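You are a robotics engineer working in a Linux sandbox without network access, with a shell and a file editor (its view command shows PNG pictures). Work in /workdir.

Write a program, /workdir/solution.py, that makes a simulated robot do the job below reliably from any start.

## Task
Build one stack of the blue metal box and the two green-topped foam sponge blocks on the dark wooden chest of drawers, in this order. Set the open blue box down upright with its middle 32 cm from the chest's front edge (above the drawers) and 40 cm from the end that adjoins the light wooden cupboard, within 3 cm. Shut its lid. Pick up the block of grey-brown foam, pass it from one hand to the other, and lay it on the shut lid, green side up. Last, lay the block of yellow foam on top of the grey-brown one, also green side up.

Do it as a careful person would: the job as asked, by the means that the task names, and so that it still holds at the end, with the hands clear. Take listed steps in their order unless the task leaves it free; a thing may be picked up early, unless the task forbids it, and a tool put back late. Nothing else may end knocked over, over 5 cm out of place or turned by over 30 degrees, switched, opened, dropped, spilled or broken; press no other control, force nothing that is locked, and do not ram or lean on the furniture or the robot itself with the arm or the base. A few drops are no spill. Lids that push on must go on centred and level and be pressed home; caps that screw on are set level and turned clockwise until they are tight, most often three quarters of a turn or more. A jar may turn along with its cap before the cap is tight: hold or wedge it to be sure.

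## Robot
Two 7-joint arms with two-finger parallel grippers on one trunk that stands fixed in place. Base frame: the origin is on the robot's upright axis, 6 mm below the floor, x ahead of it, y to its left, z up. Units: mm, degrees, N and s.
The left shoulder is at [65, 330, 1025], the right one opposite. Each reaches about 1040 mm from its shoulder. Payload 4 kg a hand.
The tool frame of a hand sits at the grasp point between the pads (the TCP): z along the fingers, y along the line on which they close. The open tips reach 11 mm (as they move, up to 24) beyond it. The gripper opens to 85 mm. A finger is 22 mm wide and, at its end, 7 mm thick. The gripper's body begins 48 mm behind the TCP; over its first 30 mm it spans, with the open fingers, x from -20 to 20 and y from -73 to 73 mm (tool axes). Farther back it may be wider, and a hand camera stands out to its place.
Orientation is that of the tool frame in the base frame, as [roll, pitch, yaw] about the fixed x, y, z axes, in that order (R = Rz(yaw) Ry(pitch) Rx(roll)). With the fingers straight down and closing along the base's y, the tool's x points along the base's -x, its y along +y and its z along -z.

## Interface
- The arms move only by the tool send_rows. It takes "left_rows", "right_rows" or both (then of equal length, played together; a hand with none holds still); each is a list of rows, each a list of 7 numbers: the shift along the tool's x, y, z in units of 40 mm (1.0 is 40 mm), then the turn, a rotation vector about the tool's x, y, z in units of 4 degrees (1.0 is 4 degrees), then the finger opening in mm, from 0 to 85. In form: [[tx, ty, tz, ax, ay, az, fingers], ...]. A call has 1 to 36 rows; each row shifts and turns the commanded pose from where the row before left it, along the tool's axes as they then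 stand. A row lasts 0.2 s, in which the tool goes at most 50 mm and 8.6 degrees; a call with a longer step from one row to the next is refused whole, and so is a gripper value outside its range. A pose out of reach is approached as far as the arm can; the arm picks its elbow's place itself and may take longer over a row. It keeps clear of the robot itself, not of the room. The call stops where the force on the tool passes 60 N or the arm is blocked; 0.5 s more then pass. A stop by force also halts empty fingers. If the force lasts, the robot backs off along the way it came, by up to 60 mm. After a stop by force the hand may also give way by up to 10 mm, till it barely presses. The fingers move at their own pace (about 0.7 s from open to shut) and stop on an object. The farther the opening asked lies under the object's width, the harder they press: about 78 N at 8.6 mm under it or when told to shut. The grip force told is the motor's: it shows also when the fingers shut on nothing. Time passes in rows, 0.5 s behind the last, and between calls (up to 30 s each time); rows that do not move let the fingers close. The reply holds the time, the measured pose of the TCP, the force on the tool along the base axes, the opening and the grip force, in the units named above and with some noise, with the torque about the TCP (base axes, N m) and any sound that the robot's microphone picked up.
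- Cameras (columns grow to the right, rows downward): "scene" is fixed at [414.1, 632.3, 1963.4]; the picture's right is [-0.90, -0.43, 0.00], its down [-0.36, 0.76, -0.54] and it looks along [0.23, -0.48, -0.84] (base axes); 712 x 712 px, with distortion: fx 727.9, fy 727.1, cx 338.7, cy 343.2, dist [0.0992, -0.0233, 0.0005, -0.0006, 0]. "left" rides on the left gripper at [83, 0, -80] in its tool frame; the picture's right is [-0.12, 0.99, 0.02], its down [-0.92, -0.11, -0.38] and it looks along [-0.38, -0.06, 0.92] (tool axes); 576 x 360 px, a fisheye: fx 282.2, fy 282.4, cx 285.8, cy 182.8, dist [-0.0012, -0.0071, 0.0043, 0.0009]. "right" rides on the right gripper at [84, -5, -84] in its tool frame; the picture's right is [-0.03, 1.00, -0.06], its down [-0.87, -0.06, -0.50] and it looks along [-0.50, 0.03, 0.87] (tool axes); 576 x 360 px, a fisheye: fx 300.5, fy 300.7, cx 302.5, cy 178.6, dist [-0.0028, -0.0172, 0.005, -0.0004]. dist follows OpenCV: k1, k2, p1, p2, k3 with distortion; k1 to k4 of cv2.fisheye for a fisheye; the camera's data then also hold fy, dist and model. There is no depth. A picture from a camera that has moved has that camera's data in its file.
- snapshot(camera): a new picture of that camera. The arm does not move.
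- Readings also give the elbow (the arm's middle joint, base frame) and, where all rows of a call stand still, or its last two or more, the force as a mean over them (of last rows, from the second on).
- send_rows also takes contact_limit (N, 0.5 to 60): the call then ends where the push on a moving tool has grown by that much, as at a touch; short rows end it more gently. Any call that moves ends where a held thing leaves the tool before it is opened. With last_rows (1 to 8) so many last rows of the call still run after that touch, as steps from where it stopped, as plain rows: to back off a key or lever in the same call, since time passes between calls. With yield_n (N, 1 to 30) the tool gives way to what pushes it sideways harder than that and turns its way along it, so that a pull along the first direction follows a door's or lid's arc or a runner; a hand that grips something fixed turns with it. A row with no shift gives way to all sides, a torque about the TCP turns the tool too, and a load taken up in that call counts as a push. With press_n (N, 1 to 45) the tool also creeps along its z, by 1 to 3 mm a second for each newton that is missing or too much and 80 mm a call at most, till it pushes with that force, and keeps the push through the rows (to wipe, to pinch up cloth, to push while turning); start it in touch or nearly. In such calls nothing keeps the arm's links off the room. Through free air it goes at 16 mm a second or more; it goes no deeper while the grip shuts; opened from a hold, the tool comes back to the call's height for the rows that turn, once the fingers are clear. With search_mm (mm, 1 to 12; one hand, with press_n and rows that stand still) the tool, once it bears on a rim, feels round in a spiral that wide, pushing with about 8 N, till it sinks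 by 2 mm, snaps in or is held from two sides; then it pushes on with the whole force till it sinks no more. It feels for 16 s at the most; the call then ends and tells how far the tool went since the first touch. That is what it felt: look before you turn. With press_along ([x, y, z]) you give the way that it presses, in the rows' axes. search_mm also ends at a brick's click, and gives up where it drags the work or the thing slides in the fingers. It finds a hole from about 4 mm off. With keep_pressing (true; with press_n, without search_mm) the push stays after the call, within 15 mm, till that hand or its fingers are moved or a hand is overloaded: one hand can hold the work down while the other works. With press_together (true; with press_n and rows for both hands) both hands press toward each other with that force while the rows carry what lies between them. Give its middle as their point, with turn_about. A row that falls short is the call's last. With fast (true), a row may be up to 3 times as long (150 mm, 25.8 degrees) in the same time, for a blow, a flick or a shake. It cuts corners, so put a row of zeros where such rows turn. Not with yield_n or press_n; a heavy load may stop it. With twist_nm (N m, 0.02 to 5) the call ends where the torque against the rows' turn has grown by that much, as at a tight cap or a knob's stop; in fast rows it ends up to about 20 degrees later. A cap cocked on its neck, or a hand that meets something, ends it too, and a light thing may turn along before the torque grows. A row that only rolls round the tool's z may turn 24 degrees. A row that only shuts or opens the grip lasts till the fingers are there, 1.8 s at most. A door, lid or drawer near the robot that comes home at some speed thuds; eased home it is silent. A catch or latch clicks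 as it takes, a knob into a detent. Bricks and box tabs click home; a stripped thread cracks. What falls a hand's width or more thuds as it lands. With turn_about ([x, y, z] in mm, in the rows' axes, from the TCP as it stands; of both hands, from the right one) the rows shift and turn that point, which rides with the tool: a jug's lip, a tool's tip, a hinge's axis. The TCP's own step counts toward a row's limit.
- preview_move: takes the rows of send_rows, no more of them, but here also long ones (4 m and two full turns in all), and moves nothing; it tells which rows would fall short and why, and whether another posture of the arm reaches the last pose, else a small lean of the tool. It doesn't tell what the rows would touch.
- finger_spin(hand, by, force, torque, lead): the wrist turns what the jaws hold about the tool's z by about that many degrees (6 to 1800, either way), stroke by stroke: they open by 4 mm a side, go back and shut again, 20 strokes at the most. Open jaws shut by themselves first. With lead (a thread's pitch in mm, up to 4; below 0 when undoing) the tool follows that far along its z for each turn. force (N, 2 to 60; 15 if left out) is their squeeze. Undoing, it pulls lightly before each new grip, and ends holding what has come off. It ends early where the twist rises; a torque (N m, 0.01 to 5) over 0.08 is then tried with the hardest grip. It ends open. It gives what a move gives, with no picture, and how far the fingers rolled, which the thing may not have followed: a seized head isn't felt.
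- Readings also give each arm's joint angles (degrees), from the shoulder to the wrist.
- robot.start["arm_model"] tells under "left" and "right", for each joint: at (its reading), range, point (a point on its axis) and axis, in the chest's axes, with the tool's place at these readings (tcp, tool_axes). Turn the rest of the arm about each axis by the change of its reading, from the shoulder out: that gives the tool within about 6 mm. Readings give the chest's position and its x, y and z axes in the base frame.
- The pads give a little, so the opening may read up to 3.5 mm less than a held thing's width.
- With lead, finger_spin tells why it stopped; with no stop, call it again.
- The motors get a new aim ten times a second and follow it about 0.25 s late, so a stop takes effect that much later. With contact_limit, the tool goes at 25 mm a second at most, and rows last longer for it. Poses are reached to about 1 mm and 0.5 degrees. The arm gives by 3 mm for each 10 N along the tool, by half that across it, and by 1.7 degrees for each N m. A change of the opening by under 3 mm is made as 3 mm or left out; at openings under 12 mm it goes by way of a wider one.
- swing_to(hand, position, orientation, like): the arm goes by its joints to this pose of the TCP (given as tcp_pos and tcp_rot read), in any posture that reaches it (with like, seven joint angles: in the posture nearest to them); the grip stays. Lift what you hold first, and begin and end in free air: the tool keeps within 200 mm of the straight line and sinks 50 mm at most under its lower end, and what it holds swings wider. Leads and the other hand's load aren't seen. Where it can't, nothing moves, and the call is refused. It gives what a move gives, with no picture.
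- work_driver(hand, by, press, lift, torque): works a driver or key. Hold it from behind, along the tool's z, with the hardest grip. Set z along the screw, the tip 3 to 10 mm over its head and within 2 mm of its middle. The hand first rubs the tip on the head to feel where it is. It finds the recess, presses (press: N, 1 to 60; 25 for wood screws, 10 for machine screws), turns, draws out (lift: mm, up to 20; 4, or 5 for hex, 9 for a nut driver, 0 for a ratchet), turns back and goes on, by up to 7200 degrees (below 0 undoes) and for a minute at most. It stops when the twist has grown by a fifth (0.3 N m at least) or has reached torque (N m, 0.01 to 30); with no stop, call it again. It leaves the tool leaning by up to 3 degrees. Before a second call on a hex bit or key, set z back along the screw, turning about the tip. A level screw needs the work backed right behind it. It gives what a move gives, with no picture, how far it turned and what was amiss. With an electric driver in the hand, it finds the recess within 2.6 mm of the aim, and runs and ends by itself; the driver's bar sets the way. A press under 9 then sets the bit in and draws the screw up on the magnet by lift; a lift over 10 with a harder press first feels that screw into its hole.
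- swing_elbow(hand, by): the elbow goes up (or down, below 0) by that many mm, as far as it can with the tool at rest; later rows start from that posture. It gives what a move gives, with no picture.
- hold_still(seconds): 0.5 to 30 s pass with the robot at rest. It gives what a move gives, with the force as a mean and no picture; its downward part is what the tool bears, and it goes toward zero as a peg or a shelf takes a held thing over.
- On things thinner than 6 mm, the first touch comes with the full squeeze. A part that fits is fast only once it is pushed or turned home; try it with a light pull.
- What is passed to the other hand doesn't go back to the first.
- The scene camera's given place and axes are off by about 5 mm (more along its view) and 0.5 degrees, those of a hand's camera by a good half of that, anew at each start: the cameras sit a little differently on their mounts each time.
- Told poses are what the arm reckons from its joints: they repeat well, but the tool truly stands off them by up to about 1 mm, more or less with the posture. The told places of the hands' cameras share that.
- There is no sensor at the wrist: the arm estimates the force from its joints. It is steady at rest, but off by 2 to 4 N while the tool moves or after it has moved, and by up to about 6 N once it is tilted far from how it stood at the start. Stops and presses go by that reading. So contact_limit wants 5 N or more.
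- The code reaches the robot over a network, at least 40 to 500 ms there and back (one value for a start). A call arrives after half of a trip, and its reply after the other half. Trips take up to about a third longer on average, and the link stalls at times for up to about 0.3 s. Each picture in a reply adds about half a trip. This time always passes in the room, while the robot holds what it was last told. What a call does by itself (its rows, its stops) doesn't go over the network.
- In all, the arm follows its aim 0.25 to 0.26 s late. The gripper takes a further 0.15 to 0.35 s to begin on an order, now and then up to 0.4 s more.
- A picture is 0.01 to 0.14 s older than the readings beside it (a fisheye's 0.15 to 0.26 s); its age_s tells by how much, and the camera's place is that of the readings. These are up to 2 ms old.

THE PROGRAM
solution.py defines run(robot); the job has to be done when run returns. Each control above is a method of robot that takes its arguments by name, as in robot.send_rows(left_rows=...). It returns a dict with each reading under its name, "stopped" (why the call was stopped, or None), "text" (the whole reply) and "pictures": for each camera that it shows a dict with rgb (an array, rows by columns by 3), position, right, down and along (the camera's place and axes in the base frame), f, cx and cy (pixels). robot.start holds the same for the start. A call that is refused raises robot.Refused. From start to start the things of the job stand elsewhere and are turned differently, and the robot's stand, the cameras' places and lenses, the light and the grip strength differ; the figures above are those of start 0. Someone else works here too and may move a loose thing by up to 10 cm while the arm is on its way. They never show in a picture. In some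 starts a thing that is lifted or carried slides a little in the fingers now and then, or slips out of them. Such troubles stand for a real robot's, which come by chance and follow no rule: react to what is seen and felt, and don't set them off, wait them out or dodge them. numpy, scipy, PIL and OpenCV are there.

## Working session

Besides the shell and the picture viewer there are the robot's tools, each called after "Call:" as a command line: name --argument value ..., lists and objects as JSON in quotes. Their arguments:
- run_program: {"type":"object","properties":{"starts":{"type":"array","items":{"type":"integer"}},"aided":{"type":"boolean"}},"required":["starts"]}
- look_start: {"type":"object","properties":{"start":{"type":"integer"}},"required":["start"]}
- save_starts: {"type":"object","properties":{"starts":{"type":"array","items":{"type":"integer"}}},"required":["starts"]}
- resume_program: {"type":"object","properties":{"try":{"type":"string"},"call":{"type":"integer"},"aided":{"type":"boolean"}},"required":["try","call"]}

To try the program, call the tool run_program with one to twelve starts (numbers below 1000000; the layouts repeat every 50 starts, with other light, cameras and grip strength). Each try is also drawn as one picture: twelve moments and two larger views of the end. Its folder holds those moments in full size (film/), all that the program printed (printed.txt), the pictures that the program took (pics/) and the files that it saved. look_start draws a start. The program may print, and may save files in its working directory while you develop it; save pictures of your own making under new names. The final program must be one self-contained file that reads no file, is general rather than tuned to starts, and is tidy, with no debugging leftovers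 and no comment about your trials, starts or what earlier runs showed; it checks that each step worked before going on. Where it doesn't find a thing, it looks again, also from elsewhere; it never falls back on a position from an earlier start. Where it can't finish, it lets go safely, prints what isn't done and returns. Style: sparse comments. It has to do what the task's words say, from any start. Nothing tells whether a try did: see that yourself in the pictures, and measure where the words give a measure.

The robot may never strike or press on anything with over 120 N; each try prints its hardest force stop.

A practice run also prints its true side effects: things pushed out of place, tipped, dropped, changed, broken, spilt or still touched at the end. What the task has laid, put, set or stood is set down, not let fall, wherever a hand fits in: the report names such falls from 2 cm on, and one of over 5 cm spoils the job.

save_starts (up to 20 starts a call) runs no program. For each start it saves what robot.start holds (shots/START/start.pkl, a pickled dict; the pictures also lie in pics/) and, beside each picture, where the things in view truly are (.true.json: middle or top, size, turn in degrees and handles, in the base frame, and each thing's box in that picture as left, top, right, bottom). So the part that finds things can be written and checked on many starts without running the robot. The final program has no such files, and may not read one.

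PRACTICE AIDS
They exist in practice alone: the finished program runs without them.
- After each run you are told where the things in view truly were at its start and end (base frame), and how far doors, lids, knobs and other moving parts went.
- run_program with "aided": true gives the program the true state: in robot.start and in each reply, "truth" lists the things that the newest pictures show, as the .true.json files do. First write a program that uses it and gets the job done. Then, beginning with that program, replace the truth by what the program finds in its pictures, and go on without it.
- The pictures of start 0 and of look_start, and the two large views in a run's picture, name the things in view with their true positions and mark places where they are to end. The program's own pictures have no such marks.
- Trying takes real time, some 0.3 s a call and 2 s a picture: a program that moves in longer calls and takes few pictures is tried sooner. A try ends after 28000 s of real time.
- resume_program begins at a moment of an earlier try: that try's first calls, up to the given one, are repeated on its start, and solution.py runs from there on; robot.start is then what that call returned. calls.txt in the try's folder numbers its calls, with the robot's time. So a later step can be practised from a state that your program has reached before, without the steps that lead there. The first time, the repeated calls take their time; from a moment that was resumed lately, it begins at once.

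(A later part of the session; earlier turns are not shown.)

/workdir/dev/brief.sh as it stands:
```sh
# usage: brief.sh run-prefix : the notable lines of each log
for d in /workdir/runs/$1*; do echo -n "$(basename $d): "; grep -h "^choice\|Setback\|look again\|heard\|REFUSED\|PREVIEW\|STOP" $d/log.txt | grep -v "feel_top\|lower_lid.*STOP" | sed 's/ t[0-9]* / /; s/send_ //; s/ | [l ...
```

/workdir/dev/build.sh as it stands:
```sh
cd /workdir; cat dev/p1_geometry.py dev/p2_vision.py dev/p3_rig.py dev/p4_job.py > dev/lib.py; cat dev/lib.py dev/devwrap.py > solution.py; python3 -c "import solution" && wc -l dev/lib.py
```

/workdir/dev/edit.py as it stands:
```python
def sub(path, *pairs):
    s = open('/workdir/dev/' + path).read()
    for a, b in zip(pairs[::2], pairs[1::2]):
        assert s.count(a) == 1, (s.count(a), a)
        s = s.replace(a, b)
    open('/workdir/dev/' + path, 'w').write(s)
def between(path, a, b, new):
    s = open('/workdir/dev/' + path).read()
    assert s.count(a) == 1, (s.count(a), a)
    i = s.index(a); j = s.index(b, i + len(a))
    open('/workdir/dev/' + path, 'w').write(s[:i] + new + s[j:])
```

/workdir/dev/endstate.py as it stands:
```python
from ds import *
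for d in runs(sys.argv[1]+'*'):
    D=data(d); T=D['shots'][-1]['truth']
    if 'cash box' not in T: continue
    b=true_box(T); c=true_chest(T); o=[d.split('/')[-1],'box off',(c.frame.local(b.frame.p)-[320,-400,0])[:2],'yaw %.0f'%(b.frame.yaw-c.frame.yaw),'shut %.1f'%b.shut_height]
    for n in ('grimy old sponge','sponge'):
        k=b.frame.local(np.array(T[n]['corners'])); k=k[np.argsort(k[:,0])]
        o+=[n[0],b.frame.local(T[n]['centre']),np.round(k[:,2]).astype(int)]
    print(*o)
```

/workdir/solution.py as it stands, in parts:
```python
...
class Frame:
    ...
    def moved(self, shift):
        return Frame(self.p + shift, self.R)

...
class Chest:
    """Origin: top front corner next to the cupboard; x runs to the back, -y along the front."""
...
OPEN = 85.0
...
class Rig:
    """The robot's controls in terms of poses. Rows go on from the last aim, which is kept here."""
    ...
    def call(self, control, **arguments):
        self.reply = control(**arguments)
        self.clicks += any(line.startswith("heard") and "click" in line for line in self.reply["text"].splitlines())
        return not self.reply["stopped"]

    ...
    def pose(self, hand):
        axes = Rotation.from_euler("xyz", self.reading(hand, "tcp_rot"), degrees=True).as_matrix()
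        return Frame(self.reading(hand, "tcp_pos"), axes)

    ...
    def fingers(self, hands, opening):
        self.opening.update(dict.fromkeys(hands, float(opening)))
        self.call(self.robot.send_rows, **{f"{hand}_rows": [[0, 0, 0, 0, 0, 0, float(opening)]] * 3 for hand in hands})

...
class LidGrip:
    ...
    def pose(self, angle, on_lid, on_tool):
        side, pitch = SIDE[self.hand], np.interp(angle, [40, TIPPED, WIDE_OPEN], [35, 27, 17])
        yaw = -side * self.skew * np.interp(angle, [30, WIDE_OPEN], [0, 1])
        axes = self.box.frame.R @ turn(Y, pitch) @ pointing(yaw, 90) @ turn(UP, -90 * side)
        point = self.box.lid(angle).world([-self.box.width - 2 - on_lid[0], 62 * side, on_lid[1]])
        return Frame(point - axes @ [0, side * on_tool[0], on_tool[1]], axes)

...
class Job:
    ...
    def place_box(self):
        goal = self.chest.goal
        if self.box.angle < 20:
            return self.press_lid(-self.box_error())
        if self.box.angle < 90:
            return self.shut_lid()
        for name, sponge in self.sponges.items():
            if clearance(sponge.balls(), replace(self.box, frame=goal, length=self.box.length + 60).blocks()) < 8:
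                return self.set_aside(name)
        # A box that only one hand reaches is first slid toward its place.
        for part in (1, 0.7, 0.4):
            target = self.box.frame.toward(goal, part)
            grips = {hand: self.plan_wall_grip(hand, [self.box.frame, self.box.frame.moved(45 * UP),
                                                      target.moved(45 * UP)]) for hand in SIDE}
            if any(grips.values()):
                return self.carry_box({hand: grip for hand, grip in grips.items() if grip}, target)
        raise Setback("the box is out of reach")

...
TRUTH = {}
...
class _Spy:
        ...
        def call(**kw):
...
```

```bash
cd /workdir && sed -n 330,600p dev/p4_job.py; cat dev/devwrap.py
```

```text
        rig.opening[hand] = 66
        rig.follow({hand: [grip.under(a, 66, np.interp(a, [8, 34], [13, 24])) for a in np.linspace(35, 8, 13)]}, step=7)
        edge = grip.under(0, 66, 0).moved(9 * UP)
        rig.follow({hand: [edge.moved(inside * self.box.frame.x) for inside in (9, -22)]}, step=2)
        rig.follow({hand: [edge.moved(-50 * self.box.frame.x)]})
        self.box = replace(self.box, angle=0.0)

    def push_lid(self):
        """Push a lid that has stayed part way open down from above."""
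        angles = np.linspace(self.box.angle, 4, 14)
        grip = self.plan_lid_grip(lambda g: [g.on_top(angles[0]), g.on_top(angles[-1])])
        arc = [grip.on_top(angle) for angle in angles]
        above = arc[0].moved(25 * UP)
        self.rig.fingers([grip.hand], 0)
        self.approach({grip.hand: [above.moved(-50 * above.z), above, *arc]})
        self.rig.follow({grip.hand: [above, *arc]}, step=10, contact_limit=25)

    def press_lid(self, shift):
        """Press the lid home; the fingertips then slide the shut box by the shift."""
        rig, box, hand = self.rig, self.box, self.nearer_hand(self.box.frame.p)
        tools = [poke(hand, box.frame.world([-40, aside * SIDE[hand], box.shut_height])) for aside in (0, 75, -75)]
        tool = max(tools, key=lambda t: min(10, clearance(hand_balls(t, 0), self.obstacles("box"))))
        rig.fingers([hand], 0)
        self.approach({hand: [tool.moved(70 * UP), tool]})
        rig.follow({hand: [tool.moved(-10 * UP)]}, step=4, contact_limit=8)
        gap = rig.press(hand, 16 if self.lid_home else 45, [rig.aim[hand]] * 12) - tool.p[2]
        end = rig.aim[hand].moved(shift)
        for _ in range(3):
            if norm((end.p - rig.aim[hand].p)[:2]) > 4:
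                rig.press(hand, 16, [end])
        rig.follow({hand: [end.moved(70 * UP)]}, step=15)
        if abs(gap) > 7:
            raise Setback("the lid isn't felt at its shut height")
        self.lid_home = True

    @staticmethod
    def nearer_hand(point):
        return min(SIDE, key=lambda hand: norm(point - shoulder(hand)))

    # -------- the sponges

    def cost(self, name, hand, grip, frames):
        """Strain of holding a sponge at each of the frames; infinite if the hand doesn't fit there."""
        tools = [frame @ grip for frame in frames]
        if not all(FOLDED < stretch(hand, tool) < STRETCHED - 10 for tool in tools):
            return np.inf
        balls = np.vstack([hand_balls(tool, OPEN) for tool in tools])
        room = clearance(balls, self.obstacles(name))
        gave_grey = self.passed and hand != self.keeper
        if room < 1 or gave_grey and clearance(balls, self.sponges["grey"].blocks()) < 10:
            return np.inf
        balls = np.vstack([balls, *(hand_balls(self.gate(hand, tool), OPEN) for tool in tools)])
        if distance_between(balls, hand_balls(self.rest(OTHER[hand]), OPEN)) < 55:
            return np.inf
        strain, _ = posture(hand, tools)
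        return strain + 0.3 * np.exp(-room / 8) + 0.1 * gave_grey if strain < 1 else np.inf

    def choose(self, name, tilts, from_middle, targets):
        """The best (hand, grip, start, target) for moving a sponge; each hand's targets come with a penalty."""
        lying, best = self.sponges[name].frame, (np.inf, None, None)
        hands = [self.keeper] if name == "grey" and self.keeper else SIDE
        for hand, tilt, end in product(hands, tilts, (0, 180)):
            grip, start = sponge_grip(tilt, from_middle), level(lying.p, wrap(lying.yaw, 180) + end)
            key = (name, hand, end, tilt < 0)
            if self.cost(name, hand, grip, [start]) == np.inf or SIDE[hand] * lying.p[1] < -230:
                continue
            for target, penalty in targets[hand]:
                penalty += 0.25 * self.tries[key]
                if penalty < best[0] and abs(wrap(start.yaw - target.yaw)) < 165:
                    option = (penalty + self.cost(name, hand, grip, [start, target]), key, (hand, grip, start, target))
                    best = min(best, option, key=lambda choice: choice[0])
        self.tries[best[1]] += 1
        return best[2]

    def carry_path(self, name, hand, grip, start, target):
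        """Tool poses that take a sponge low over whatever lies between, to just above the target."""
        blocks = self.obstacles(name, "room")
        frames, heights = [start.toward(target, part) for part in np.linspace(0, 1, 9)], []
        for frame in frames:
            frame = level([*frame.p[:2], self.chest.top + 42], frame.yaw)
            while clearance(np.vstack([Sponge(frame).balls(), hand_balls(frame @ grip, SPONGE_JAWS)]), blocks) < 18:
                frame = frame.moved(8 * UP)
            heights.append(frame.p[2])
        heights[0], heights[-1] = max(heights[0], start.p[2] + 20), max(heights[-1], target.p[2] + 15)
        return [within_reach(hand, Frame([*frame.p[:2], z], frame.R) @ grip, -8)
                for frame, z in zip(frames, maximum_filter1d(heights, 3))]

    def holds(self, hand):
        if self.rig.reading(hand, "gripper_force") < 1.2:
            self.rig.fingers([hand], SPONGE_JAWS - 12)
        return self.rig.reading(hand, "gripper_force") >= 1.2

    def check_hold(self, hand):
        if not self.holds(hand):
            raise Setback(f"the {hand} hand doesn't hold the sponge")

    def fetch(self, name, hand, grip, start, target):
        """Pick a sponge up after a last close look, and carry it to just above the target."""
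        rig, tool = self.rig, start @ grip
        hover = within_reach(hand, tool.moved(80 * UP - 45 * tool.z), 0)
        self.approach({hand: [hover, tool, *self.carry_path(name, hand, grip, start, target), target @ grip]})
        known = replace(self.sponges[name], frame=start)
        sightings = sightings_near(rig.look(hand), "green", known.solids(), 15)
        seen, score = fit_sponge(sightings, known, turns=(4, 4, 40), size_spread=2)
        if score < 0.6 or norm(seen.frame.p - start.p) > 20 or seen.frame.angle_to(start) > 18:
            raise Setback(f"the {name} sponge isn't where it was")
        tool = level([*seen.frame.p[:2], start.p[2]], seen.frame.yaw) @ grip
        rig.move({hand: [tool.moved(36 * UP - 8 * tool.z)]})
        rig.move({hand: [tool]}, step=10, contact_limit=10)
        rig.fingers([hand], SPONGE_JAWS)
        self.held[hand] = (name, grip)
        self.check_hold(hand)
        if name == "grey":
            self.keeper = hand
        self.carry(hand, target)

    def carry(self, hand, target):
        rig, (name, grip) = self.rig, self.held[hand]
        path = self.carry_path(name, hand, grip, rig.pose(hand) @ grip.inverse(), target)
        if rig.follow({hand: path}, step=22) and not rig.is_at(hand, path[-1]):
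            self.check_hold(hand)
            rig.follow({hand: [self.gate(hand, rig.pose(hand))]})
            self.approach({hand: [path[-1].moved(30 * UP), target @ grip]})
            rig.follow({hand: path[-1:]}, step=22)
        if not rig.is_at(hand, path[-1]):
            raise Setback(f"the {hand} hand didn't get the sponge there")
        self.check_hold(hand)

    def look_at_held(self, hand, *cameras):
        """The held sponge as it was gripped, and its sightings; it may have slid in the fingers since."""
        name, grip = self.held[hand]
        views = self.rig.look(*cameras)
        self.check_hold(hand)
        sponge = replace(self.sponges[name], frame=self.rig.pose(hand) @ grip.inverse())
        return sponge, sightings_near(views, "green", sponge.solids(), 20)

    def lay(self, hand, target):
        sponge, sightings = self.look_at_held(hand, hand)
        for sighting in sightings:
            outline = [sighting.view.at_height(ray, sponge.frame.p[2] + 13) for ray in sighting.blobs[0].outline]
            slid = np.percentile(sponge.frame.local(outline)[:, 0], 92) - sponge.length / 2
            target = target.moved(-np.clip(slid, -25, 25) * target.x)
        self.set_down(hand, target)

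    def set_down(self, hand, target):
        tool = target @ self.held[hand][1]
        self.rig.follow({hand: [tool.moved(10 * UP), tool]}, step=6, contact_limit=12)
        self.release(hand)

    def release(self, hand):
        self.rig.fingers([hand], OPEN)
        del self.held[hand]
        tool = self.rig.aim[hand]
        self.rig.follow({hand: [within_reach(hand, tool.moved(40 * UP - 15 * tool.z), -8)]}, step=12)

    def free_spots(self, name, yaws):
        blocks = self.obstacles(name) + replace(self.box, frame=self.chest.goal).blocks()
        spots = [self.chest.spot(from_front, from_end, Sponge.thickness / 2 + 3, yaw)
                 for from_front, from_end, yaw in product((70, 115), range(100, 641, 60), yaws)]
        return [spot for spot in spots if clearance(Sponge(spot).balls(), blocks) > 35]

    def set_aside(self, name):
        """Lay a sponge on a free spot at the front, where either hand can take it at any tilt."""
        targets = [(spot, abs(spot.p[1]) / 300 + abs(spot.yaw) / 200) for spot in self.free_spots(name, (0, -40, 40))]
        if not self.transfer(name, (-20, 0, 20, 40, 60), targets):
            raise Setback(f"no hand gets at the {name} sponge")

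    def transfer(self, name, tilts, targets):
        plan = self.choose(name, tilts, 12, dict.fromkeys(SIDE, targets))
        if plan:
            self.fetch(name, *plan)
            self.lay(plan[0], plan[3])
        return plan is not None

    def pass_grey(self):
        """Pick the sponge up by one end and hand it over. False if it lies badly for that."""
        take = level([0, 0, 0], 180) @ sponge_grip(60, 23)
        meetings = {giver: [] for giver in SIDE}
        for giver, from_front, from_end in product(SIDE, (70, 100), range(180, 541, 60)):
            spot = self.chest.spot(from_front, from_end, 62, -90 * SIDE[giver])
            penalty = abs(spot.p[1]) / 1000 + (norm((spot.p - self.sponges["yellow"].frame.p)[:2]) < 120)
            meetings[giver].append((spot, penalty + self.cost("grey", OTHER[giver], take, [spot])))
        plan = self.choose("grey", (-20, 45, 55), 22, meetings)
        if plan is None:
            return False
        rig, (giver, give, _, meeting) = self.rig, plan
        taker = OTHER[giver]
        self.fetch("grey", *plan)
        rig.move({giver: [meeting @ give]})
        tool = meeting @ take
        self.approach({taker: [tool.moved(30 * UP - 110 * tool.z)]})
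        gripped, sightings = self.look_at_held(giver, taker, giver)
        offered, score = fit_sponge(sightings, gripped, (8, 1, 5), (1, 10, 2), 1)
        if score < 0.5:
            raise Setback("the sponge isn't seen in the giving hand")
        tool = Frame(offered.frame.world(take.p), tool.R)
        rig.move({taker: [tool.moved(-55 * tool.z)]})
        rig.move({taker: [tool]}, step=10, contact_limit=10)
        rig.fingers([taker], SPONGE_JAWS)
        self.held[taker] = ("grey", sponge_grip(60, 23))
        self.check_hold(taker)
        rig.fingers([giver], OPEN)
        del self.held[giver]
        self.keeper, self.passed = taker, True
        away = within_reach(giver, rig.aim[giver].moved(-60 * rig.aim[giver].z), 0)
        rig.follow({giver: [away, within_reach(giver, away.moved(50 * UP - 130 * meeting.x), 10)]}, step=22)
        self.withdraw(giver)
        self.check_hold(taker)
        return True

    def lay_grey(self):
        if self.sponges["yellow"].frame.p[2] > self.chest.top + Sponge.thickness:
            return self.set_aside("yellow")
        # The sponge lies a little in front of the lid's wire handle, so that it can't rock on it.
        height = self.box.shut_height + HANDLE_HEIGHT + Sponge.thickness / 2 + 2
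        targets = [(self.box.frame @ level([-15, 0, height], yaw), abs(yaw) / 100) for yaw in range(-48, 49, 6)]
        if self.passed:
            return self.transfer("grey", (20, 30, 40, 50, 60), targets) or self.set_aside("grey")
        if not self.pass_grey():
            return self.set_aside("grey")
        hand, grip = self.keeper, self.held[self.keeper][1]
        target, _ = min(targets, key=lambda item: min(9, self.cost("grey", hand, grip, item[:1])) + item[1])
        self.carry(hand, target)
        self.lay(hand, target)

    def lay_yellow(self):
        grey = self.sponges["grey"].frame
        top = grey.p + (Sponge.thickness + 8) * UP
        targets = [(level(top, wrap(grey.yaw, 180) + skew), abs(skew) / 60) for skew in (0, -10, 10, -20, 20)]
        return self.transfer("yellow", (20, 30, 40, 50, 60), targets) or self.set_aside("yellow")

    # -------- the whole

    def let_go(self):
        """Empty the hands; a sponge that is still held is laid on the nearest free spot."""
        rig = self.rig
        for hand, (name, grip) in reversed(list(self.held.items())):
            now = rig.pose(hand) @ grip.inverse()
            if len(self.held) > 1 or not self.holds(hand):
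                self.release(hand)
                self.withdraw(hand)
                continue
            spot = min(self.free_spots(name, [now.yaw - self.chest.frame.yaw]), default=self.sponges[name].frame,
                       key=lambda s: self.cost(name, hand, grip, [s]) + norm(s.p - now.p) / 300)
            try:
                self.withdraw(OTHER[hand])
                self.carry(hand, spot)
            except self.troubles:
                now = rig.pose(hand) @ grip.inverse()
                spot = now.moved((spot.p[2] - now.p[2]) * UP)
            self.set_down(hand, spot)

    def work(self):
        for rounds_left in range(ROUNDS, -1, -1):
            try:
                self.let_go()
                self.survey()
                steps = self.undone()
                if not steps or not rounds_left:
                    return
                steps[0][0]()
            except self.troubles as trouble:
                print(f"Setback: {trouble}")


def run(robot):
    job = Job(robot)
    job.work()
    words = [words for _, words in job.undone()]
    print("Not done: " + "; ".join(words) + "." if words else "Done: the stack stands at its place.")


# ---- dev only
import pickle as _pickle
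np.set_printoptions(precision=1, suppress=True, linewidth=220)
TRUTH = {}
SHOTS = []
class _Spy:
    def __init__(self, robot):
        self._r = robot; self.start = robot.start; self.Refused = robot.Refused; self.n = 0
        self._note(robot.start)
    def _note(self, r):
        for t in r.get('truth') or []: TRUTH[t['name']] = t
    def __getattr__(self, name):
        f = getattr(self._r, name)
        def call(**kw):
            import inspect
            self.n += 1
            who = '<'.join([fr.function for fr in inspect.stack(0)[1:8] if fr.function not in ('follow', 'move', 'look', '_spy_look', 'swing', '<listcomp>', '<genexpr>', '<lambda>', 'call', 'g')][:2])
            try: r = f(**kw)
            except Exception as e:
                print(f'[{self.n}] {name} {who} REFUSED {e}', str(kw)[:300]); raise
            self._note(r)
            if name not in ('snapshot', 'preview_move', 'hold_still'):
                hs = [h for h in SIDE if h + '_rows' in kw or kw.get('hand') == h]
                extra = [l for l in r['text'].split('\n') if l and not l.startswith(('left', 'right', 'chest', 'time', 'stopped', 'truth'))]
                print(f"[{self.n}] {name[:5]} {who} t{r['time']:.0f}", 'STOP ' + r['stopped'] if r['stopped'] else '', *[e[:160] for e in extra],
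                      *[f"| {h[0]} {np.array(r[h + '_tcp_pos'])} F{np.round(r[h + '_force']).astype(int)} w{r[h + '_grip_width']} g{r[h + '_gripper_force']} q{np.round(r[h + '_joint angles']).astype(int)}" for h in hs])
            elif name == 'preview_move' and 'fall short' in r['text']: print('PREVIEW', r['text'][:400])
            elif name == 'snapshot': self.last = r['pictures'][kw['camera']]; self.tag = (self.n, kw['camera'], who); self.pics.append((self.tag, self.last))
            return r
        return call
_look = Rig.look
def _spy_look(self, *cameras):
    self.robot.pics = []
    views = _look(self, *cameras)
    hidden = np.vstack([self.balls(hand) for hand in SIDE])
    for tag, pic in self.robot.pics:
        SHOTS.append(dict(tag=tag, pic=pic, hidden=hidden, truth=dict(TRUTH), pose={h: (self.pose(h).p, self.pose(h).R) for h in SIDE}))
        print('   pic', tag)
    return views
Rig.look = _spy_look
_run = run
def run(robot):
    import contextlib, traceback
    with open('log.txt', 'w') as fh, contextlib.redirect_stdout(fh):
        try: _run(_Spy(robot))
        except Exception: print('!!', traceback.format_exc())
    _pickle.dump(dict(shots=SHOTS, start=robot.start), open('shots.pkl', 'wb'))
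    for l in open('log.txt'):
        if l.startswith(('!!', 'Setback', 'Not done', 'Done', '==')): print(l.rstrip()[:200])

def _true_box():
    b = TRUTH['cash box']; return Box(level([*b['centre'][:2], b['foot_top_z'][0]], wrap(b['yaw'] + 90)), *b['size'], TRUTH['cash box lid']['now'])
if 'Job' in globals():
    _survey = Job.survey
    def _spy_survey(self):
        _survey(self)
        msg = f'survey: box err {norm(self.box_error()):.1f} angle {self.box.angle:.1f} left {len(self.undone())}'
        if 'cash box' in TRUTH and 'packing chest top' in TRUTH:
            tb = _true_box(); c = TRUTH['packing chest top']; tc = level(c['top'], c['yaw'] + 90) @ Frame([-c['size'][1] / 2 - 6, c['size'][0] / 2 + 6, 0])
            msg += f' | goal {tc.local(self.chest.spot(320, 400).p) - [320, -400, 0]} box {self.box.frame.p - tb.frame.p} true off {(tc.local(tb.frame.p) - [320, -400, 0])[:2]} lid {tb.angle}'
            for n, k in (('grey', 'grimy old sponge'), ('yellow', 'sponge')):
                if k in TRUTH and n in self.sponges: msg += f" {n[0]} {np.round(self.sponges[n].frame.p - TRUTH[k]['centre']).astype(int)}"
        print(msg)
    Job.survey = _spy_survey

    def _wrap(cls, name, show):
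        f = getattr(cls, name) if cls else globals()[name]
        def g(*a, **k):
            try: r = f(*a, **k)
            except Setback as e:
                if name.startswith(('find', 'measure')): print('look again', name, e)
                raise
            m = show(r, *a, **k)
            if m: print(m)
            return r
        setattr(cls, name, g) if cls else globals().__setitem__(name, g)
    _wrap(Job, 'choose', lambda r, j, n, *a: f'choice {n} ' + (f'{r[0]} t{np.degrees(np.arcsin(r[1].z[0])) * np.sign(r[1].x[0]):.0f} {r[2].yaw:.0f}>{r[3].yaw:.0f}' if r else 'none'))
    _wrap(Job, 'find_box', lambda *a: 0); _wrap(Job, 'measure_chest', lambda *a: 0); _wrap(Job, 'find_sponges', lambda *a: 0)
    _wrap(None, 'fit_box', lambda r, v, g, **k: f'fitbox {r[1]:.2f} {r[0].frame.p - g.frame.p} {r[0].angle:.0f}')
    _wrap(None, 'fit_sponge', lambda r, s, g, *a, **k: (a[:1] != ((40, 40, 3),)) and f'fitsponge {r[1]:.2f} {g.frame.local(r[0].frame.p)} {rotation_vector(g.frame.R.T @ r[0].frame.R)}')
    _wrap(None, 'yellowness', lambda r, s, g: f'colour {r} {g.frame.p} {len(s)}')
    ROUNDS = 11
```

```bash
cd /workdir/dev && python3 -c "
from edit import *
sub('p2_vision.py','if rise < 0.15:','if rise < 0.12:')
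" && cd .. && sh dev/build.sh
```

```text
1287 dev/lib.py
```

Call:
run_program --starts '[70,71,77,82,83,84,100,103,106,110]' --aided true

```text
start 70: the program ran to its end; ended at 268 s after 120 calls; force stops 0; side effects: none; picture: runs/019_start70/film.png
truly, at the start (base frame, mm): cash box middle [766.0, 166.0, 874.0], turned -89.0 degrees; packing chest top top [775.0, -171.0, 849.0], turned -89.0 degrees; cash box lid middle [892.0, 169.0, 980.0], turned to 105.0 degrees (shut 0.0, open 105.0); grimy old sponge middle [638.0, -416.0, 865.0]; sponge middle [546.0, 22.0, 865.0]
truly, at the end (base frame, mm): cash box middle [843.0, -98.0, 874.0], turned -88.0 degrees; packing chest top top [775.0, -171.0, 849.0], turned -89.0 degrees; cash box lid middle [840.0, -98.0, 923.0], turned to -0.0 degrees (shut 0.0, open 105.0); grimy old sponge middle [829.0, -99.0, 950.0]; sponge middle [824.0, -103.0, 982.0]; desk fan vanes middle [822.0, -465.0, 1122.0], turned to 0.0 degrees (shut 0.0, open 180.0)
truly, parts that move: cash box lid turns from 0 (shut) to 105 (open) degrees: 105 at the start, -0 to 105 on the way, -0 at the end; cash box lock turns from 0 (shut) to 90 (open) degrees: -0 at the start, -0 to -0 on the way, -0 at the end; desk fan vanes turns from 0 (shut) to 180 (open) degrees: 0 at the start, 0 to 0 on the way, 0 at the end; desk fan speed dial turns from 0 (shut) to 120 (open) degrees: 0 at the start, 0 to 0 on the way, 0 at the end; top right packing chest drawer slides from 0 (shut) to 405 (open) mm: 0 at the start, 0 to 0 on the way, 0 at the end; top left packing chest drawer slides from 0 (shut) to 405 (open) mm: 0 at the start, 0 to 0 on the way, 0 at the end; second right packing chest drawer slides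 from 0 (shut) to 405 (open) mm: 0 at the start, 0 to 0 on the way, 0 at the end; second left packing chest drawer slides from 0 (shut) to 405 (open) mm: 0 at the start, 0 to 0 on the way, 0 at the end
Done: the stack stands at its place.

start 71: the program ran to its end; ended at 273 s after 120 calls; force stops 0; side effects: none; picture: runs/019_start71/film.png
truly, at the start (base frame, mm): cash box middle [867.0, 75.0, 869.0], turned -88.0 degrees; packing chest top top [813.0, -236.0, 842.0], turned -94.0 degrees; cash box lid middle [995.0, 78.0, 975.0], turned to 105.0 degrees (shut 0.0, open 105.0); grimy old sponge middle [601.0, -269.0, 858.0]; sponge middle [631.0, 130.0, 858.0]
truly, at the end (base frame, mm): cash box middle [887.0, -170.0, 869.0], turned -93.0 degrees; packing chest top top [813.0, -236.0, 842.0], turned -94.0 degrees; cash box lid middle [884.0, -170.0, 919.0], turned to -0.0 degrees (shut 0.0, open 105.0); grimy old sponge middle [871.0, -174.0, 947.0]; sponge middle [867.0, -175.0, 978.0]
truly, parts that move: cash box lid turns from 0 (shut) to 105 (open) degrees: 105 at the start, -0 to 105 on the way, -0 at the end; cash box lock turns from 0 (shut) to 90 (open) degrees: 0 at the start, 0 to 0 on the way, -0 at the end; desk fan vanes turns from 0 (shut) to 180 (open) degrees: 0 at the start, 0 to 0 on the way, 0 at the end; desk fan speed dial turns from 0 (shut) to 120 (open) degrees: 0 at the start, 0 to 0 on the way, 0 at the end; top left packing chest drawer slides from 0 (shut) to 407 (open) mm: 0 at the start, 0 to 0 on the way, 0 at the end; top right packing chest drawer slides from 0 (shut) to 407 (open) mm: 0 at the start, 0 to 0 on the way, 0 at the end; second left packing chest drawer slides from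 0 (shut) to 407 (open) mm: 0 at the start, 0 to 0 on the way, 0 at the end; second right packing chest drawer slides from 0 (shut) to 407 (open) mm: 0 at the start, 0 to 0 on the way, 0 at the end
Done: the stack stands at its place.

start 77: the program ran to its end; ended at 256 s after 120 calls; force stops 0; side effects: none; picture: runs/019_start77/film.png
truly, at the start (base frame, mm): cash box middle [803.0, 69.0, 888.0], turned -96.0 degrees; packing chest top top [789.0, -250.0, 861.0], turned -95.0 degrees; cash box lid middle [932.0, 55.0, 996.0], turned to 105.0 degrees (shut 0.0, open 105.0); grimy old sponge middle [646.0, -132.0, 878.0]; sponge middle [588.0, 59.0, 878.0]
truly, at the end (base frame, mm): cash box middle [855.0, -182.0, 888.0], turned -94.0 degrees; packing chest top top [789.0, -250.0, 861.0], turned -95.0 degrees; cash box lid middle [853.0, -181.0, 937.0], turned to -0.0 degrees (shut 0.0, open 105.0); grimy old sponge middle [831.0, -185.0, 965.0]; sponge middle [826.0, -182.0, 996.0]
truly, parts that move: cash box lid turns from 0 (shut) to 105 (open) degrees: 105 at the start, -0 to 105 on the way, -0 at the end; cash box lock turns from 0 (shut) to 90 (open) degrees: 0 at the start, 0 to 0 on the way, -0 at the end; desk fan vanes turns from 0 (shut) to 180 (open) degrees: 0 at the start, 0 to 0 on the way, 0 at the end; desk fan speed dial turns from 0 (shut) to 120 (open) degrees: 0 at the start, 0 to 0 on the way, 0 at the end; top left packing chest drawer slides from 0 (shut) to 413 (open) mm: 0 at the start, 0 to 0 on the way, 0 at the end; top right packing chest drawer slides from 0 (shut) to 413 (open) mm: 0 at the start, 0 to 0 on the way, 0 at the end; second left packing chest drawer slides from 0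 (shut) to 413 (open) mm: -0 at the start, -0 to -0 on the way, -0 at the end
Done: the stack stands at its place.

start 82: the program ran to its end; ended at 250 s after 120 calls; force stops 0; side effects: none; picture: runs/019_start82/film.png
truly, at the start (base frame, mm): cash box middle [806.0, 210.0, 909.0], turned -78.0 degrees; packing chest top top [834.0, -100.0, 882.0], turned -83.0 degrees; cash box lid middle [935.0, 237.0, 1019.0], turned to 105.0 degrees (shut 0.0, open 105.0); grimy old sponge middle [655.0, -402.0, 898.0]; sponge middle [605.0, 106.0, 898.0]
truly, at the end (base frame, mm): cash box middle [884.0, -2.0, 910.0], turned -83.0 degrees; packing chest top top [834.0, -100.0, 882.0], turned -83.0 degrees; cash box lid middle [881.0, -2.0, 961.0], turned to -0.0 degrees (shut 0.0, open 105.0); grimy old sponge middle [868.0, 2.0, 990.0]; sponge middle [861.0, 5.0, 1022.0]
truly, parts that move: cash box lid turns from 0 (shut) to 105 (open) degrees: 105 at the start, -0 to 105 on the way, -0 at the end; cash box lock turns from 0 (shut) to 90 (open) degrees: -0 at the start, -0 to -0 on the way, -0 at the end; desk fan vanes turns from 0 (shut) to 180 (open) degrees: 0 at the start, 0 to 0 on the way, 0 at the end; desk fan speed dial turns from 0 (shut) to 120 (open) degrees: 0 at the start, 0 to 0 on the way, 0 at the end; top left packing chest drawer slides from 0 (shut) to 421 (open) mm: 0 at the start, 0 to 0 on the way, 0 at the end; top right packing chest drawer slides from 0 (shut) to 421 (open) mm: 0 at the start, 0 to 0 on the way, 0 at the end; second left packing chest drawer slides from 0 (shut) to 421 (open) mm: 0 at the start, 0 to 0 on the way, 0 at the end; second right packing chest drawer slides from 0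 (shut) to 421 (open) mm: 0 at the start, 0 to 0 on the way, 0 at the end
Done: the stack stands at its place.

start 83: the program ran to its end; ended at 261 s after 120 calls; force stops 0; side effects: none; picture: runs/019_start83/film.png
truly, at the start (base frame, mm): cash box middle [774.0, 122.0, 873.0], turned -94.0 degrees; packing chest top top [758.0, -180.0, 846.0], turned -93.0 degrees; cash box lid middle [903.0, 112.0, 980.0], turned to 105.0 degrees (shut 0.0, open 105.0); grimy old sponge middle [595.0, -148.0, 862.0]; sponge middle [590.0, 176.0, 862.0]
truly, at the end (base frame, mm): cash box middle [832.0, -106.0, 873.0], turned -93.0 degrees; packing chest top top [758.0, -180.0, 846.0], turned -93.0 degrees; cash box lid middle [830.0, -106.0, 922.0], turned to -0.0 degrees (shut 0.0, open 105.0); grimy old sponge middle [816.0, -102.0, 950.0]; sponge middle [821.0, -102.0, 983.0]; desk fan vanes middle [783.0, -479.0, 1114.0], turned to -0.0 degrees (shut 0.0, open 180.0)
truly, parts that move: cash box lid turns from 0 (shut) to 105 (open) degrees: 105 at the start, -0 to 105 on the way, -0 at the end; desk fan vanes turns from 0 (shut) to 180 (open) degrees: -0 at the start, -0 to -0 on the way, -0 at the end; cash box lock turns from 0 (shut) to 90 (open) degrees: -0 at the start, -0 to -0 on the way, -0 at the end; desk fan speed dial turns from 0 (shut) to 120 (open) degrees: 0 at the start, 0 to 0 on the way, 0 at the end; top left packing chest drawer slides from 0 (shut) to 405 (open) mm: 0 at the start, 0 to 0 on the way, 0 at the end; top right packing chest drawer slides from 0 (shut) to 405 (open) mm: 0 at the start, 0 to 0 on the way, 0 at the end; second left packing chest drawer slides from 0 (shut) to 405 (open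) mm: 0 at the start, 0 to 0 on the way, 0 at the end; second right packing chest drawer slides from 0 (shut) to 405 (open) mm: 0 at the start, 0 to 0 on the way, 0 at the end
Done: the stack stands at its place.

start 84: the program ran to its end; ended at 274 s after 120 calls; force stops 0; side effects: none; picture: runs/019_start84/film.png
truly, at the start (base frame, mm): cash box middle [761.0, 111.0, 888.0], turned -99.0 degrees; packing chest top top [763.0, -206.0, 861.0], turned -95.0 degrees; cash box lid middle [891.0, 89.0, 997.0], turned to 105.0 degrees (shut 0.0, open 105.0); grimy old sponge middle [606.0, -106.0, 877.0]; sponge middle [600.0, 231.0, 877.0]
truly, at the end (base frame, mm): cash box middle [831.0, -133.0, 888.0], turned -96.0 degrees; packing chest top top [763.0, -206.0, 861.0], turned -95.0 degrees; cash box lid middle [828.0, -132.0, 939.0], turned to -0.0 degrees (shut 0.0, open 105.0); grimy old sponge middle [816.0, -133.0, 967.0]; sponge middle [812.0, -137.0, 999.0]; desk fan vanes middle [784.0, -514.0, 1122.0], turned to 0.0 degrees (shut 0.0, open 180.0)
truly, parts that move: cash box lid turns from 0 (shut) to 105 (open) degrees: 105 at the start, -0 to 105 on the way, -0 at the end; cash box lock turns from 0 (shut) to 90 (open) degrees: -0 at the start, -0 to -0 on the way, -0 at the end; desk fan vanes turns from 0 (shut) to 180 (open) degrees: 0 at the start, 0 to 0 on the way, 0 at the end; desk fan speed dial turns from 0 (shut) to 120 (open) degrees: 0 at the start, 0 to 0 on the way, 0 at the end; top right packing chest drawer slides from 0 (shut) to 413 (open) mm: 0 at the start, 0 to 0 on the way, 0 at the end; second right packing chest drawer slides from 0 (shut) to 413 (open) mm: 0 at the start,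 0 to 0 on the way, 0 at the end; top left packing chest drawer slides from 0 (shut) to 413 (open) mm: 0 at the start, 0 to 0 on the way, 0 at the end; second left packing chest drawer slides from 0 (shut) to 413 (open) mm: 0 at the start, 0 to 0 on the way, 0 at the end
Done: the stack stands at its place.

start 100: the program ran to its end; ended at 271 s after 120 calls; force stops 0; side effects: none; picture: runs/019_start100/film.png
truly, at the start (base frame, mm): cash box middle [734.0, 264.0, 909.0], turned -88.0 degrees; packing chest top top [762.0, -33.0, 882.0], turned -84.0 degrees; cash box lid middle [865.0, 270.0, 1018.0], turned to 105.0 degrees (shut 0.0, open 105.0); grimy old sponge middle [538.0, 39.0, 899.0]; sponge middle [512.0, 254.0, 899.0]; small brass cash box key middle [630.0, 260.0, 915.0], turned 2.0 degrees
truly, at the end (base frame, mm): cash box middle [814.0, 67.0, 909.0], turned -83.0 degrees; packing chest top top [762.0, -33.0, 882.0], turned -84.0 degrees; cash box lid middle [811.0, 67.0, 959.0], turned to -0.0 degrees (shut 0.0, open 105.0); grimy old sponge middle [800.0, 71.0, 988.0]; sponge middle [787.0, 76.0, 1020.0]
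truly, parts that move: cash box lid turns from 0 (shut) to 105 (open) degrees: 105 at the start, -0 to 105 on the way, -0 at the end; desk fan vanes turns from 0 (shut) to 180 (open) degrees: 0 at the start, 0 to 0 on the way, 0 at the end; cash box lock turns from 0 (shut) to 90 (open) degrees: -0 at the start, -0 to -0 on the way, -0 at the end; desk fan speed dial turns from 0 (shut) to 120 (open) degrees: 0 at the start, 0 to 0 on the way, 0 at the end; top left packing chest drawer slides from 0 (shut) to 421 (open) mm: 0 at the start, 0 to 0 on the way, 0 at the end; second left packing chest drawer slides from 0 (shut) to 421 (open) mm: -0 at the start, -0 to -0 on the way, -0 at the end; top right packing chest drawer slides from 0 (shut) to 421 (open) mm: 0 at the start, 0 to 0 on the way, 0 at the end
Done: the stack stands at its place.

start 103: the program ran to its end; ended at 258 s after 120 calls; force stops 0; side effects: none; picture: runs/019_start103/film.png
truly, at the start (base frame, mm): cash box middle [806.0, 273.0, 889.0], turned -86.0 degrees; packing chest top top [848.0, -40.0, 863.0], turned -83.0 degrees; cash box lid middle [934.0, 282.0, 996.0], turned to 105.0 degrees (shut 0.0, open 105.0); grimy old sponge middle [683.0, -139.0, 879.0]; sponge middle [610.0, 359.0, 879.0]
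truly, at the end (base frame, mm): cash box middle [901.0, 49.0, 889.0], turned -83.0 degrees; packing chest top top [848.0, -40.0, 863.0], turned -83.0 degrees; cash box lid middle [899.0, 49.0, 939.0], turned to -0.0 degrees (shut 0.0, open 105.0); grimy old sponge middle [889.0, 48.0, 968.0]; sponge middle [889.0, 52.0, 1001.0]
truly, parts that move: cash box lid turns from 0 (shut) to 105 (open) degrees: 105 at the start, -0 to 105 on the way, -0 at the end; cash box lock turns from 0 (shut) to 90 (open) degrees: -0 at the start, -0 to -0 on the way, -0 at the end; desk fan vanes turns from 0 (shut) to 180 (open) degrees: 0 at the start, 0 to 0 on the way, 0 at the end; desk fan speed dial turns from 0 (shut) to 120 (open) degrees: 0 at the start, 0 to 0 on the way, 0 at the end; top left packing chest drawer slides from 0 (shut) to 413 (open) mm: 0 at the start, 0 to 0 on the way, 0 at the end; top right packing chest drawer slides from 0 (shut) to 413 (open) mm: 0 at the start, 0 to 0 on the way, 0 at the end; second left packing chest drawer slides from 0 (shut) to 413 (open) mm: 0 at the start, 0 to 0 on the way, 0 at the end; second right packing chest drawer slides from 0 (shut) to 413 (open) mm: 0 at the start, 0 to 0 on the way, 0 at the end
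Done: the stack stands at its place.

start 106: the program ran to its end; ended at 269 s after 120 calls; force stops 0; side effects: none; picture: runs/019_start106/film.png
truly, at the start (base frame, mm): cash box middle [794.0, 206.0, 896.0], turned -79.0 degrees; packing chest top top [841.0, -92.0, 870.0], turned -84.0 degrees; cash box lid middle [923.0, 230.0, 1005.0], turned to 105.0 degrees (shut 0.0, open 105.0); grimy old sponge middle [694.0, -235.0, 886.0]; sponge middle [602.0, 224.0, 886.0]
truly, at the end (base frame, mm): cash box middle [897.0, 0.0, 896.0], turned -84.0 degrees; packing chest top top [841.0, -92.0, 870.0], turned -84.0 degrees; cash box lid middle [894.0, 0.0, 946.0], turned to -0.0 degrees (shut 0.0, open 105.0); grimy old sponge middle [879.0, 1.0, 974.0]; sponge middle [881.0, 1.0, 1007.0]
truly, parts that move: cash box lid turns from 0 (shut) to 105 (open) degrees: 105 at the start, -0 to 105 on the way, -0 at the end; cash box lock turns from 0 (shut) to 90 (open) degrees: -0 at the start, -0 to -0 on the way, -0 at the end; desk fan vanes turns from 0 (shut) to 180 (open) degrees: 0 at the start, 0 to 0 on the way, 0 at the end; desk fan speed dial turns from 0 (shut) to 120 (open) degrees: 0 at the start, 0 to 0 on the way, 0 at the end; top left packing chest drawer slides from 0 (shut) to 413 (open) mm: 0 at the start, 0 to 0 on the way, 0 at the end; second left packing chest drawer slides from 0 (shut) to 413 (open) mm: 0 at the start, 0 to 0 on the way, 0 at the end; top right packing chest drawer slides from 0 (shut) to 413 (open) mm: 0 at the start, 0 to 0 on the way, 0 at the end; second right packing chest drawer slides from 0 (shut) to 413 (open) mm: 0 at the start, 0 to 0 on the way, 0 at the end
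Done: the stack stands at its place.

start 110: the program ran to its end; ended at 296 s after 140 calls; force stops 0; side effects: none; picture: runs/019_start110/film.png
truly, at the start (base frame, mm): cash box middle [831.0, 233.0, 886.0], turned -94.0 degrees; packing chest top top [835.0, -84.0, 859.0], turned -85.0 degrees; cash box lid middle [962.0, 223.0, 995.0], turned to 105.0 degrees (shut 0.0, open 105.0); grimy old sponge middle [698.0, -1.0, 875.0]; sponge middle [652.0, 327.0, 875.0]
truly, at the end (base frame, mm): cash box middle [891.0, 3.0, 886.0], turned -84.0 degrees; packing chest top top [835.0, -84.0, 859.0], turned -85.0 degrees; cash box lid middle [888.0, 3.0, 937.0], turned to -0.0 degrees (shut 0.0, open 105.0); grimy old sponge middle [874.0, -2.0, 965.0]; sponge middle [868.0, 0.0, 997.0]
truly, parts that move: cash box lid turns from 0 (shut) to 105 (open) degrees: 105 at the start, -0 to 105 on the way, -0 at the end; cash box lock turns from 0 (shut) to 90 (open) degrees: -0 at the start, -0 to -0 on the way, -0 at the end; desk fan vanes turns from 0 (shut) to 180 (open) degrees: 0 at the start, 0 to 0 on the way, 0 at the end; desk fan speed dial turns from 0 (shut) to 120 (open) degrees: 0 at the start, 0 to 0 on the way, 0 at the end; top left packing chest drawer slides from 0 (shut) to 413 (open) mm: 0 at the start, 0 to 0 on the way, 0 at the end; second left packing chest drawer slides from 0 (shut) to 413 (open) mm: 0 at the start, 0 to 0 on the way, 0 at the end; top right packing chest drawer slides from 0 (shut) to 413 (open) mm: 0 at the start, 0 to 0 on the way, 0 at the end
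Done: the stack stands at its place.
```

```bash
cd /workdir; python3 dev/endstate.py 019; sh dev/brief.sh 019 | head -60
```

```text
019_start70 box off [4.8 0.8] yaw 1 shut 80.6 g [-14.   -0.5 101. ] [108 108  95  95] s [-19.2  -4.3 133. ] [139 139 126 126]
019_start71 box off [ 5.2 -1.5] yaw 1 shut 82.1 g [-15.8  -4.8 105. ] [110 111  97  99] s [-19.7  -6.  136. ] [142 143 129 130]
019_start77 box off [-0.2 -6.5] yaw 1 shut 82.1 g [-23.7  -4.7 104. ] [111 111  97  97] s [-28.9  -2.  135. ] [142 142 128 128]
019_start82 box off [6.6 2.2] yaw 0 shut 85.2 g [-15.4   5.9 108. ] [114 114 102 102] s [-22.    9.8 140. ] [146 146 134 134]
019_start83 box off [5.5 6.8] yaw 0 shut 82.1 g [-16.2   3.2 104. ] [110 110  97  98] s [-11.2   3.4 137. ] [142 143 130 131]
019_start84 box off [ 1.4 -1.4] yaw -1 shut 83.6 g [-14.9  -1.6 106. ] [112 112 100 100] s [-18.5  -6.  138. ] [144 144 132 132]
019_start100 box off [7.2 5. ] yaw 1 shut 83.6 g [-13.4   5.7 106. ] [112 112 100 100] s [-25.7  12.2 138. ] [143 143 131 131]
019_start103 box off [3.5 1.9] yaw 0 shut 82.1 g [-12.    0.5 105. ] [110 111  99  99] s [-11.5   4.4 138. ] [143 143 132 131]
019_start106 box off [5.3 5.6] yaw 0 shut 82.1 g [-17.8   2.9 104. ] [111 111  98  98] s [-15.8   2.7 137. ] [143 144 131 131]
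019_start110 box off [3.4 1.8] yaw 1 shut 83.6 g [-17.4  -3.2 106. ] [112 112  99  99] s [-23.2  -0.6 138. ] [144 144 131 131]
019_start100: [58] click;grey left 6>-84;yellow left -27>6; min fits: 0.18 0.44  / 0.93
019_start103: [58] click;grey right t-20 48>97;yellow left 45>8; min fits: 0.00 0.20  / 0.73
019_start106: [58] click;grey right -39>96;yellow left 70>8; min fits: 0.00 0.00  / 0.96
019_start110: [58] click;grey left -55>-85;yellow none;yellow left -52>5;yellow right 6>4; min fits: 0.00 0.43  / 0.94
019_start70: [58] click;grey right t-20 93>92;yellow right 77>5; min fits: 0.00 0.18  / 0.91
019_start71: [58] click;grey right t-20 120>86;yellow right 68>-15; min fits: 0.00 0.44  / 0.94
019_start77: [58] click;grey left -28>-95;yellow right 69>-4; min fits: 0.00 0.00  / 0.94
019_start82: [58] click;grey right t-20 88>97;yellow right 112>8; min fits: 0.00 0.44  / 0.80
019_start83: [58] click;grey right t-20 136>87;yellow left 32>1; min fits: 0.00 0.19  / 0.88
019_start84: [58] click;grey right t-20 126>85;yellow left 12>-4; min fits: 0.00 0.44  / 1.00
```

View /workdir/runs/019_start100/film.png

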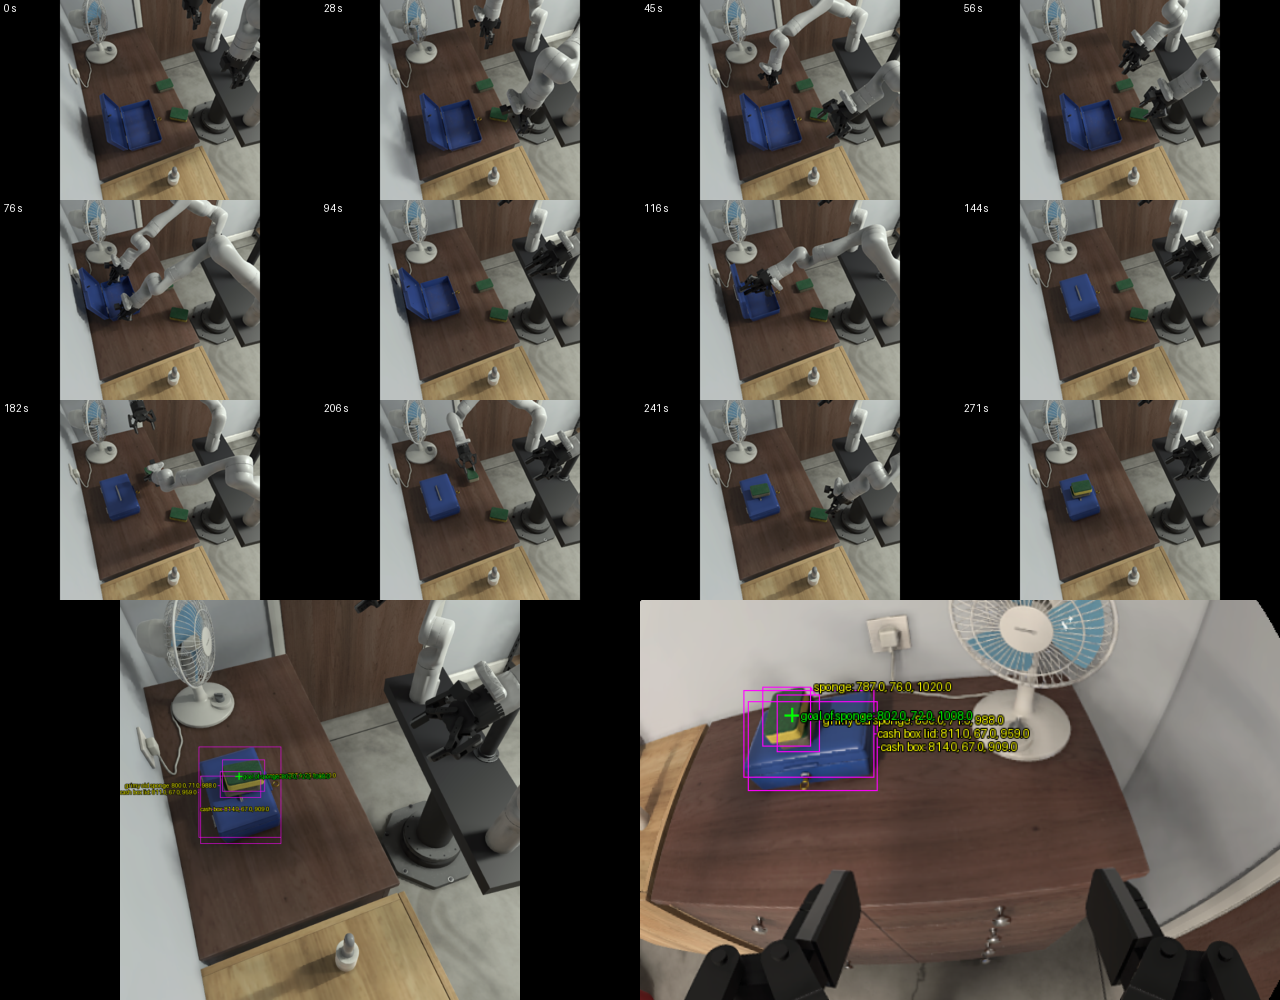

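```bash
cd /workdir && grep -h "STOP" runs/010_start3/log.txt runs/010_start3/printed.txt 2>/dev/null | cut -c1-220 | head; cat > dev/faults.py <<'EOF'

# ---- injected faults (dev only)
def _case():
    if 'case' not in _F:
        c = TRUTH['cash box']['centre']
        table = {(766, 166): 'press+dropgrey1', (867, 75): 'dropgrey2+dropyellow', (803, 69): 'belief', (806, 210): 'late', (774, 122): 'dropbox+dropgrey3', (761, 111): 'slide+dropyellow2'}
        _F['case'] = table[min(table, key=lambda k: abs(k[0] - c[0]) + abs(k[1] - c[1]))].split('+')
    return _F['case']
_F = {}
def _once(case, key=''):
    if case in _case() and (case, key) not in _F:
        _F[case, key] = 1; print('== fault', case, key); return True
def _drop(rig, paths, part, step, loaded=False, wide=OPEN):
    rows = rig.rows(paths, step, 8)
    n = max(1, min(36, int(part * len(next(iter(rows.values()))))))
    rig.call(rig.robot.send_rows, **{k: v[:n] for k, v in rows.items()})
    hands = list(paths); was = rig.opening[hands[0]]
    rig.fingers(hands, wide); rig.fingers(hands, was)
    for h in hands: rig.aim[h] = rig.pose(h)
    rig.reply = dict(rig.reply, stopped='stopped: a held thing left the tool')
    return False
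_follow = Rig.follow
def _f_follow(self, paths, step=36.0, loaded=False, **o):
    import inspect
    fr = inspect.stack(0)[1]; job = fr.frame.f_locals.get('self')
    if fr.function == 'carry':
        name = fr.frame.f_locals['name']
        if name == 'grey' and not job.passed and _once('dropgrey1'): return _drop(self, paths, 0.6, step)
        if name == 'grey' and job.passed and _once('dropgrey2'): return _drop(self, paths, 0.45, step)
        if name == 'grey' and job.passed and _once('dropgrey3'): return _drop(self, paths, 0.72, step)
        if name == 'yellow' and _once('dropyellow'): return _drop(self, paths, 0.55, step)
        if name == 'yellow' and _once('dropyellow2'): return _drop(self, paths, 0.8, step)
    if fr.function == 'carry_box' and step == 14 and _once('dropbox'): return _drop(self, paths, 0.5, step, wide=14)
    return _follow(self, paths, step, loaded, **o)
Rig.follow = _f_follow
_shut = Job.shut_lid
def _f_shut(self):
    _shut(self)
    if _once('press'): self.lid_home = False
    if _once('slide'): self.chest = Chest(self.chest.frame.moved(np.array([-14.0, 20, 0])))
Job.shut_lid = _f_shut
_undone = Job.undone
def _f_undone(self):
    import inspect
    steps = _undone(self)
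    if inspect.stack(0)[1].function == 'work':
        if len(steps) == 4 and _once('belief', 'box'): self.box = replace(self.box, frame=self.box.frame.moved(np.array([30.0, -50, 0])))
        if len(steps) == 2 and _once('belief', 'grey'): self.sponges['grey'].frame = self.sponges['grey'].frame.moved(np.array([-20.0, -65, 0]))
        if len(steps) == 1 and _once('belief', 'yellow'): self.sponges['yellow'].frame = self.sponges['yellow'].frame.moved(np.array([25.0, 10, 0]))
    return steps
Job.undone = _f_undone
_again = Job.box_again
def _f_again(self):
    _again(self)
    if _once('late', 'box'): self.box = replace(self.box, frame=self.box.frame.moved(np.array([10.0, -26, 0])))
Job.box_again = _f_again
_fit_sponge = fit_sponge
def fit_sponge(s, g, *a, **k):
    import inspect
    r = _fit_sponge(s, g, *a, **k); fr = inspect.stack(0)[1]
    if fr.function == 'fetch' and _once('late', fr.frame.f_locals['name']):
        shift = 28 * r[0].frame.y if fr.frame.f_locals['name'] == 'grey' else -27 * r[0].frame.x
        return replace(r[0], frame=r[0].frame.moved(shift * 0.7)), r[1]
    return r
ROUNDS = 12
EOF
sh dev/build.sh && cat dev/faults.py >> solution.py && python3 -c "import solution"
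```

```text
[47] send_ lower_lid<shut_lid t112 STOP stopped in row 11 (left hand): the force on the tool changed by as much as was asked; the commanded pose now lies on the row's line, as far along as the tool got | l [1012.9  122.4
[72] send_ place_box<work t174 STOP stopped in row 3 (right hand): the force on the tool changed by as much as was asked; the commanded pose now lies on the row's line, as far along as the tool got | l [880.1 151.3 964.2
1287 dev/lib.py
```

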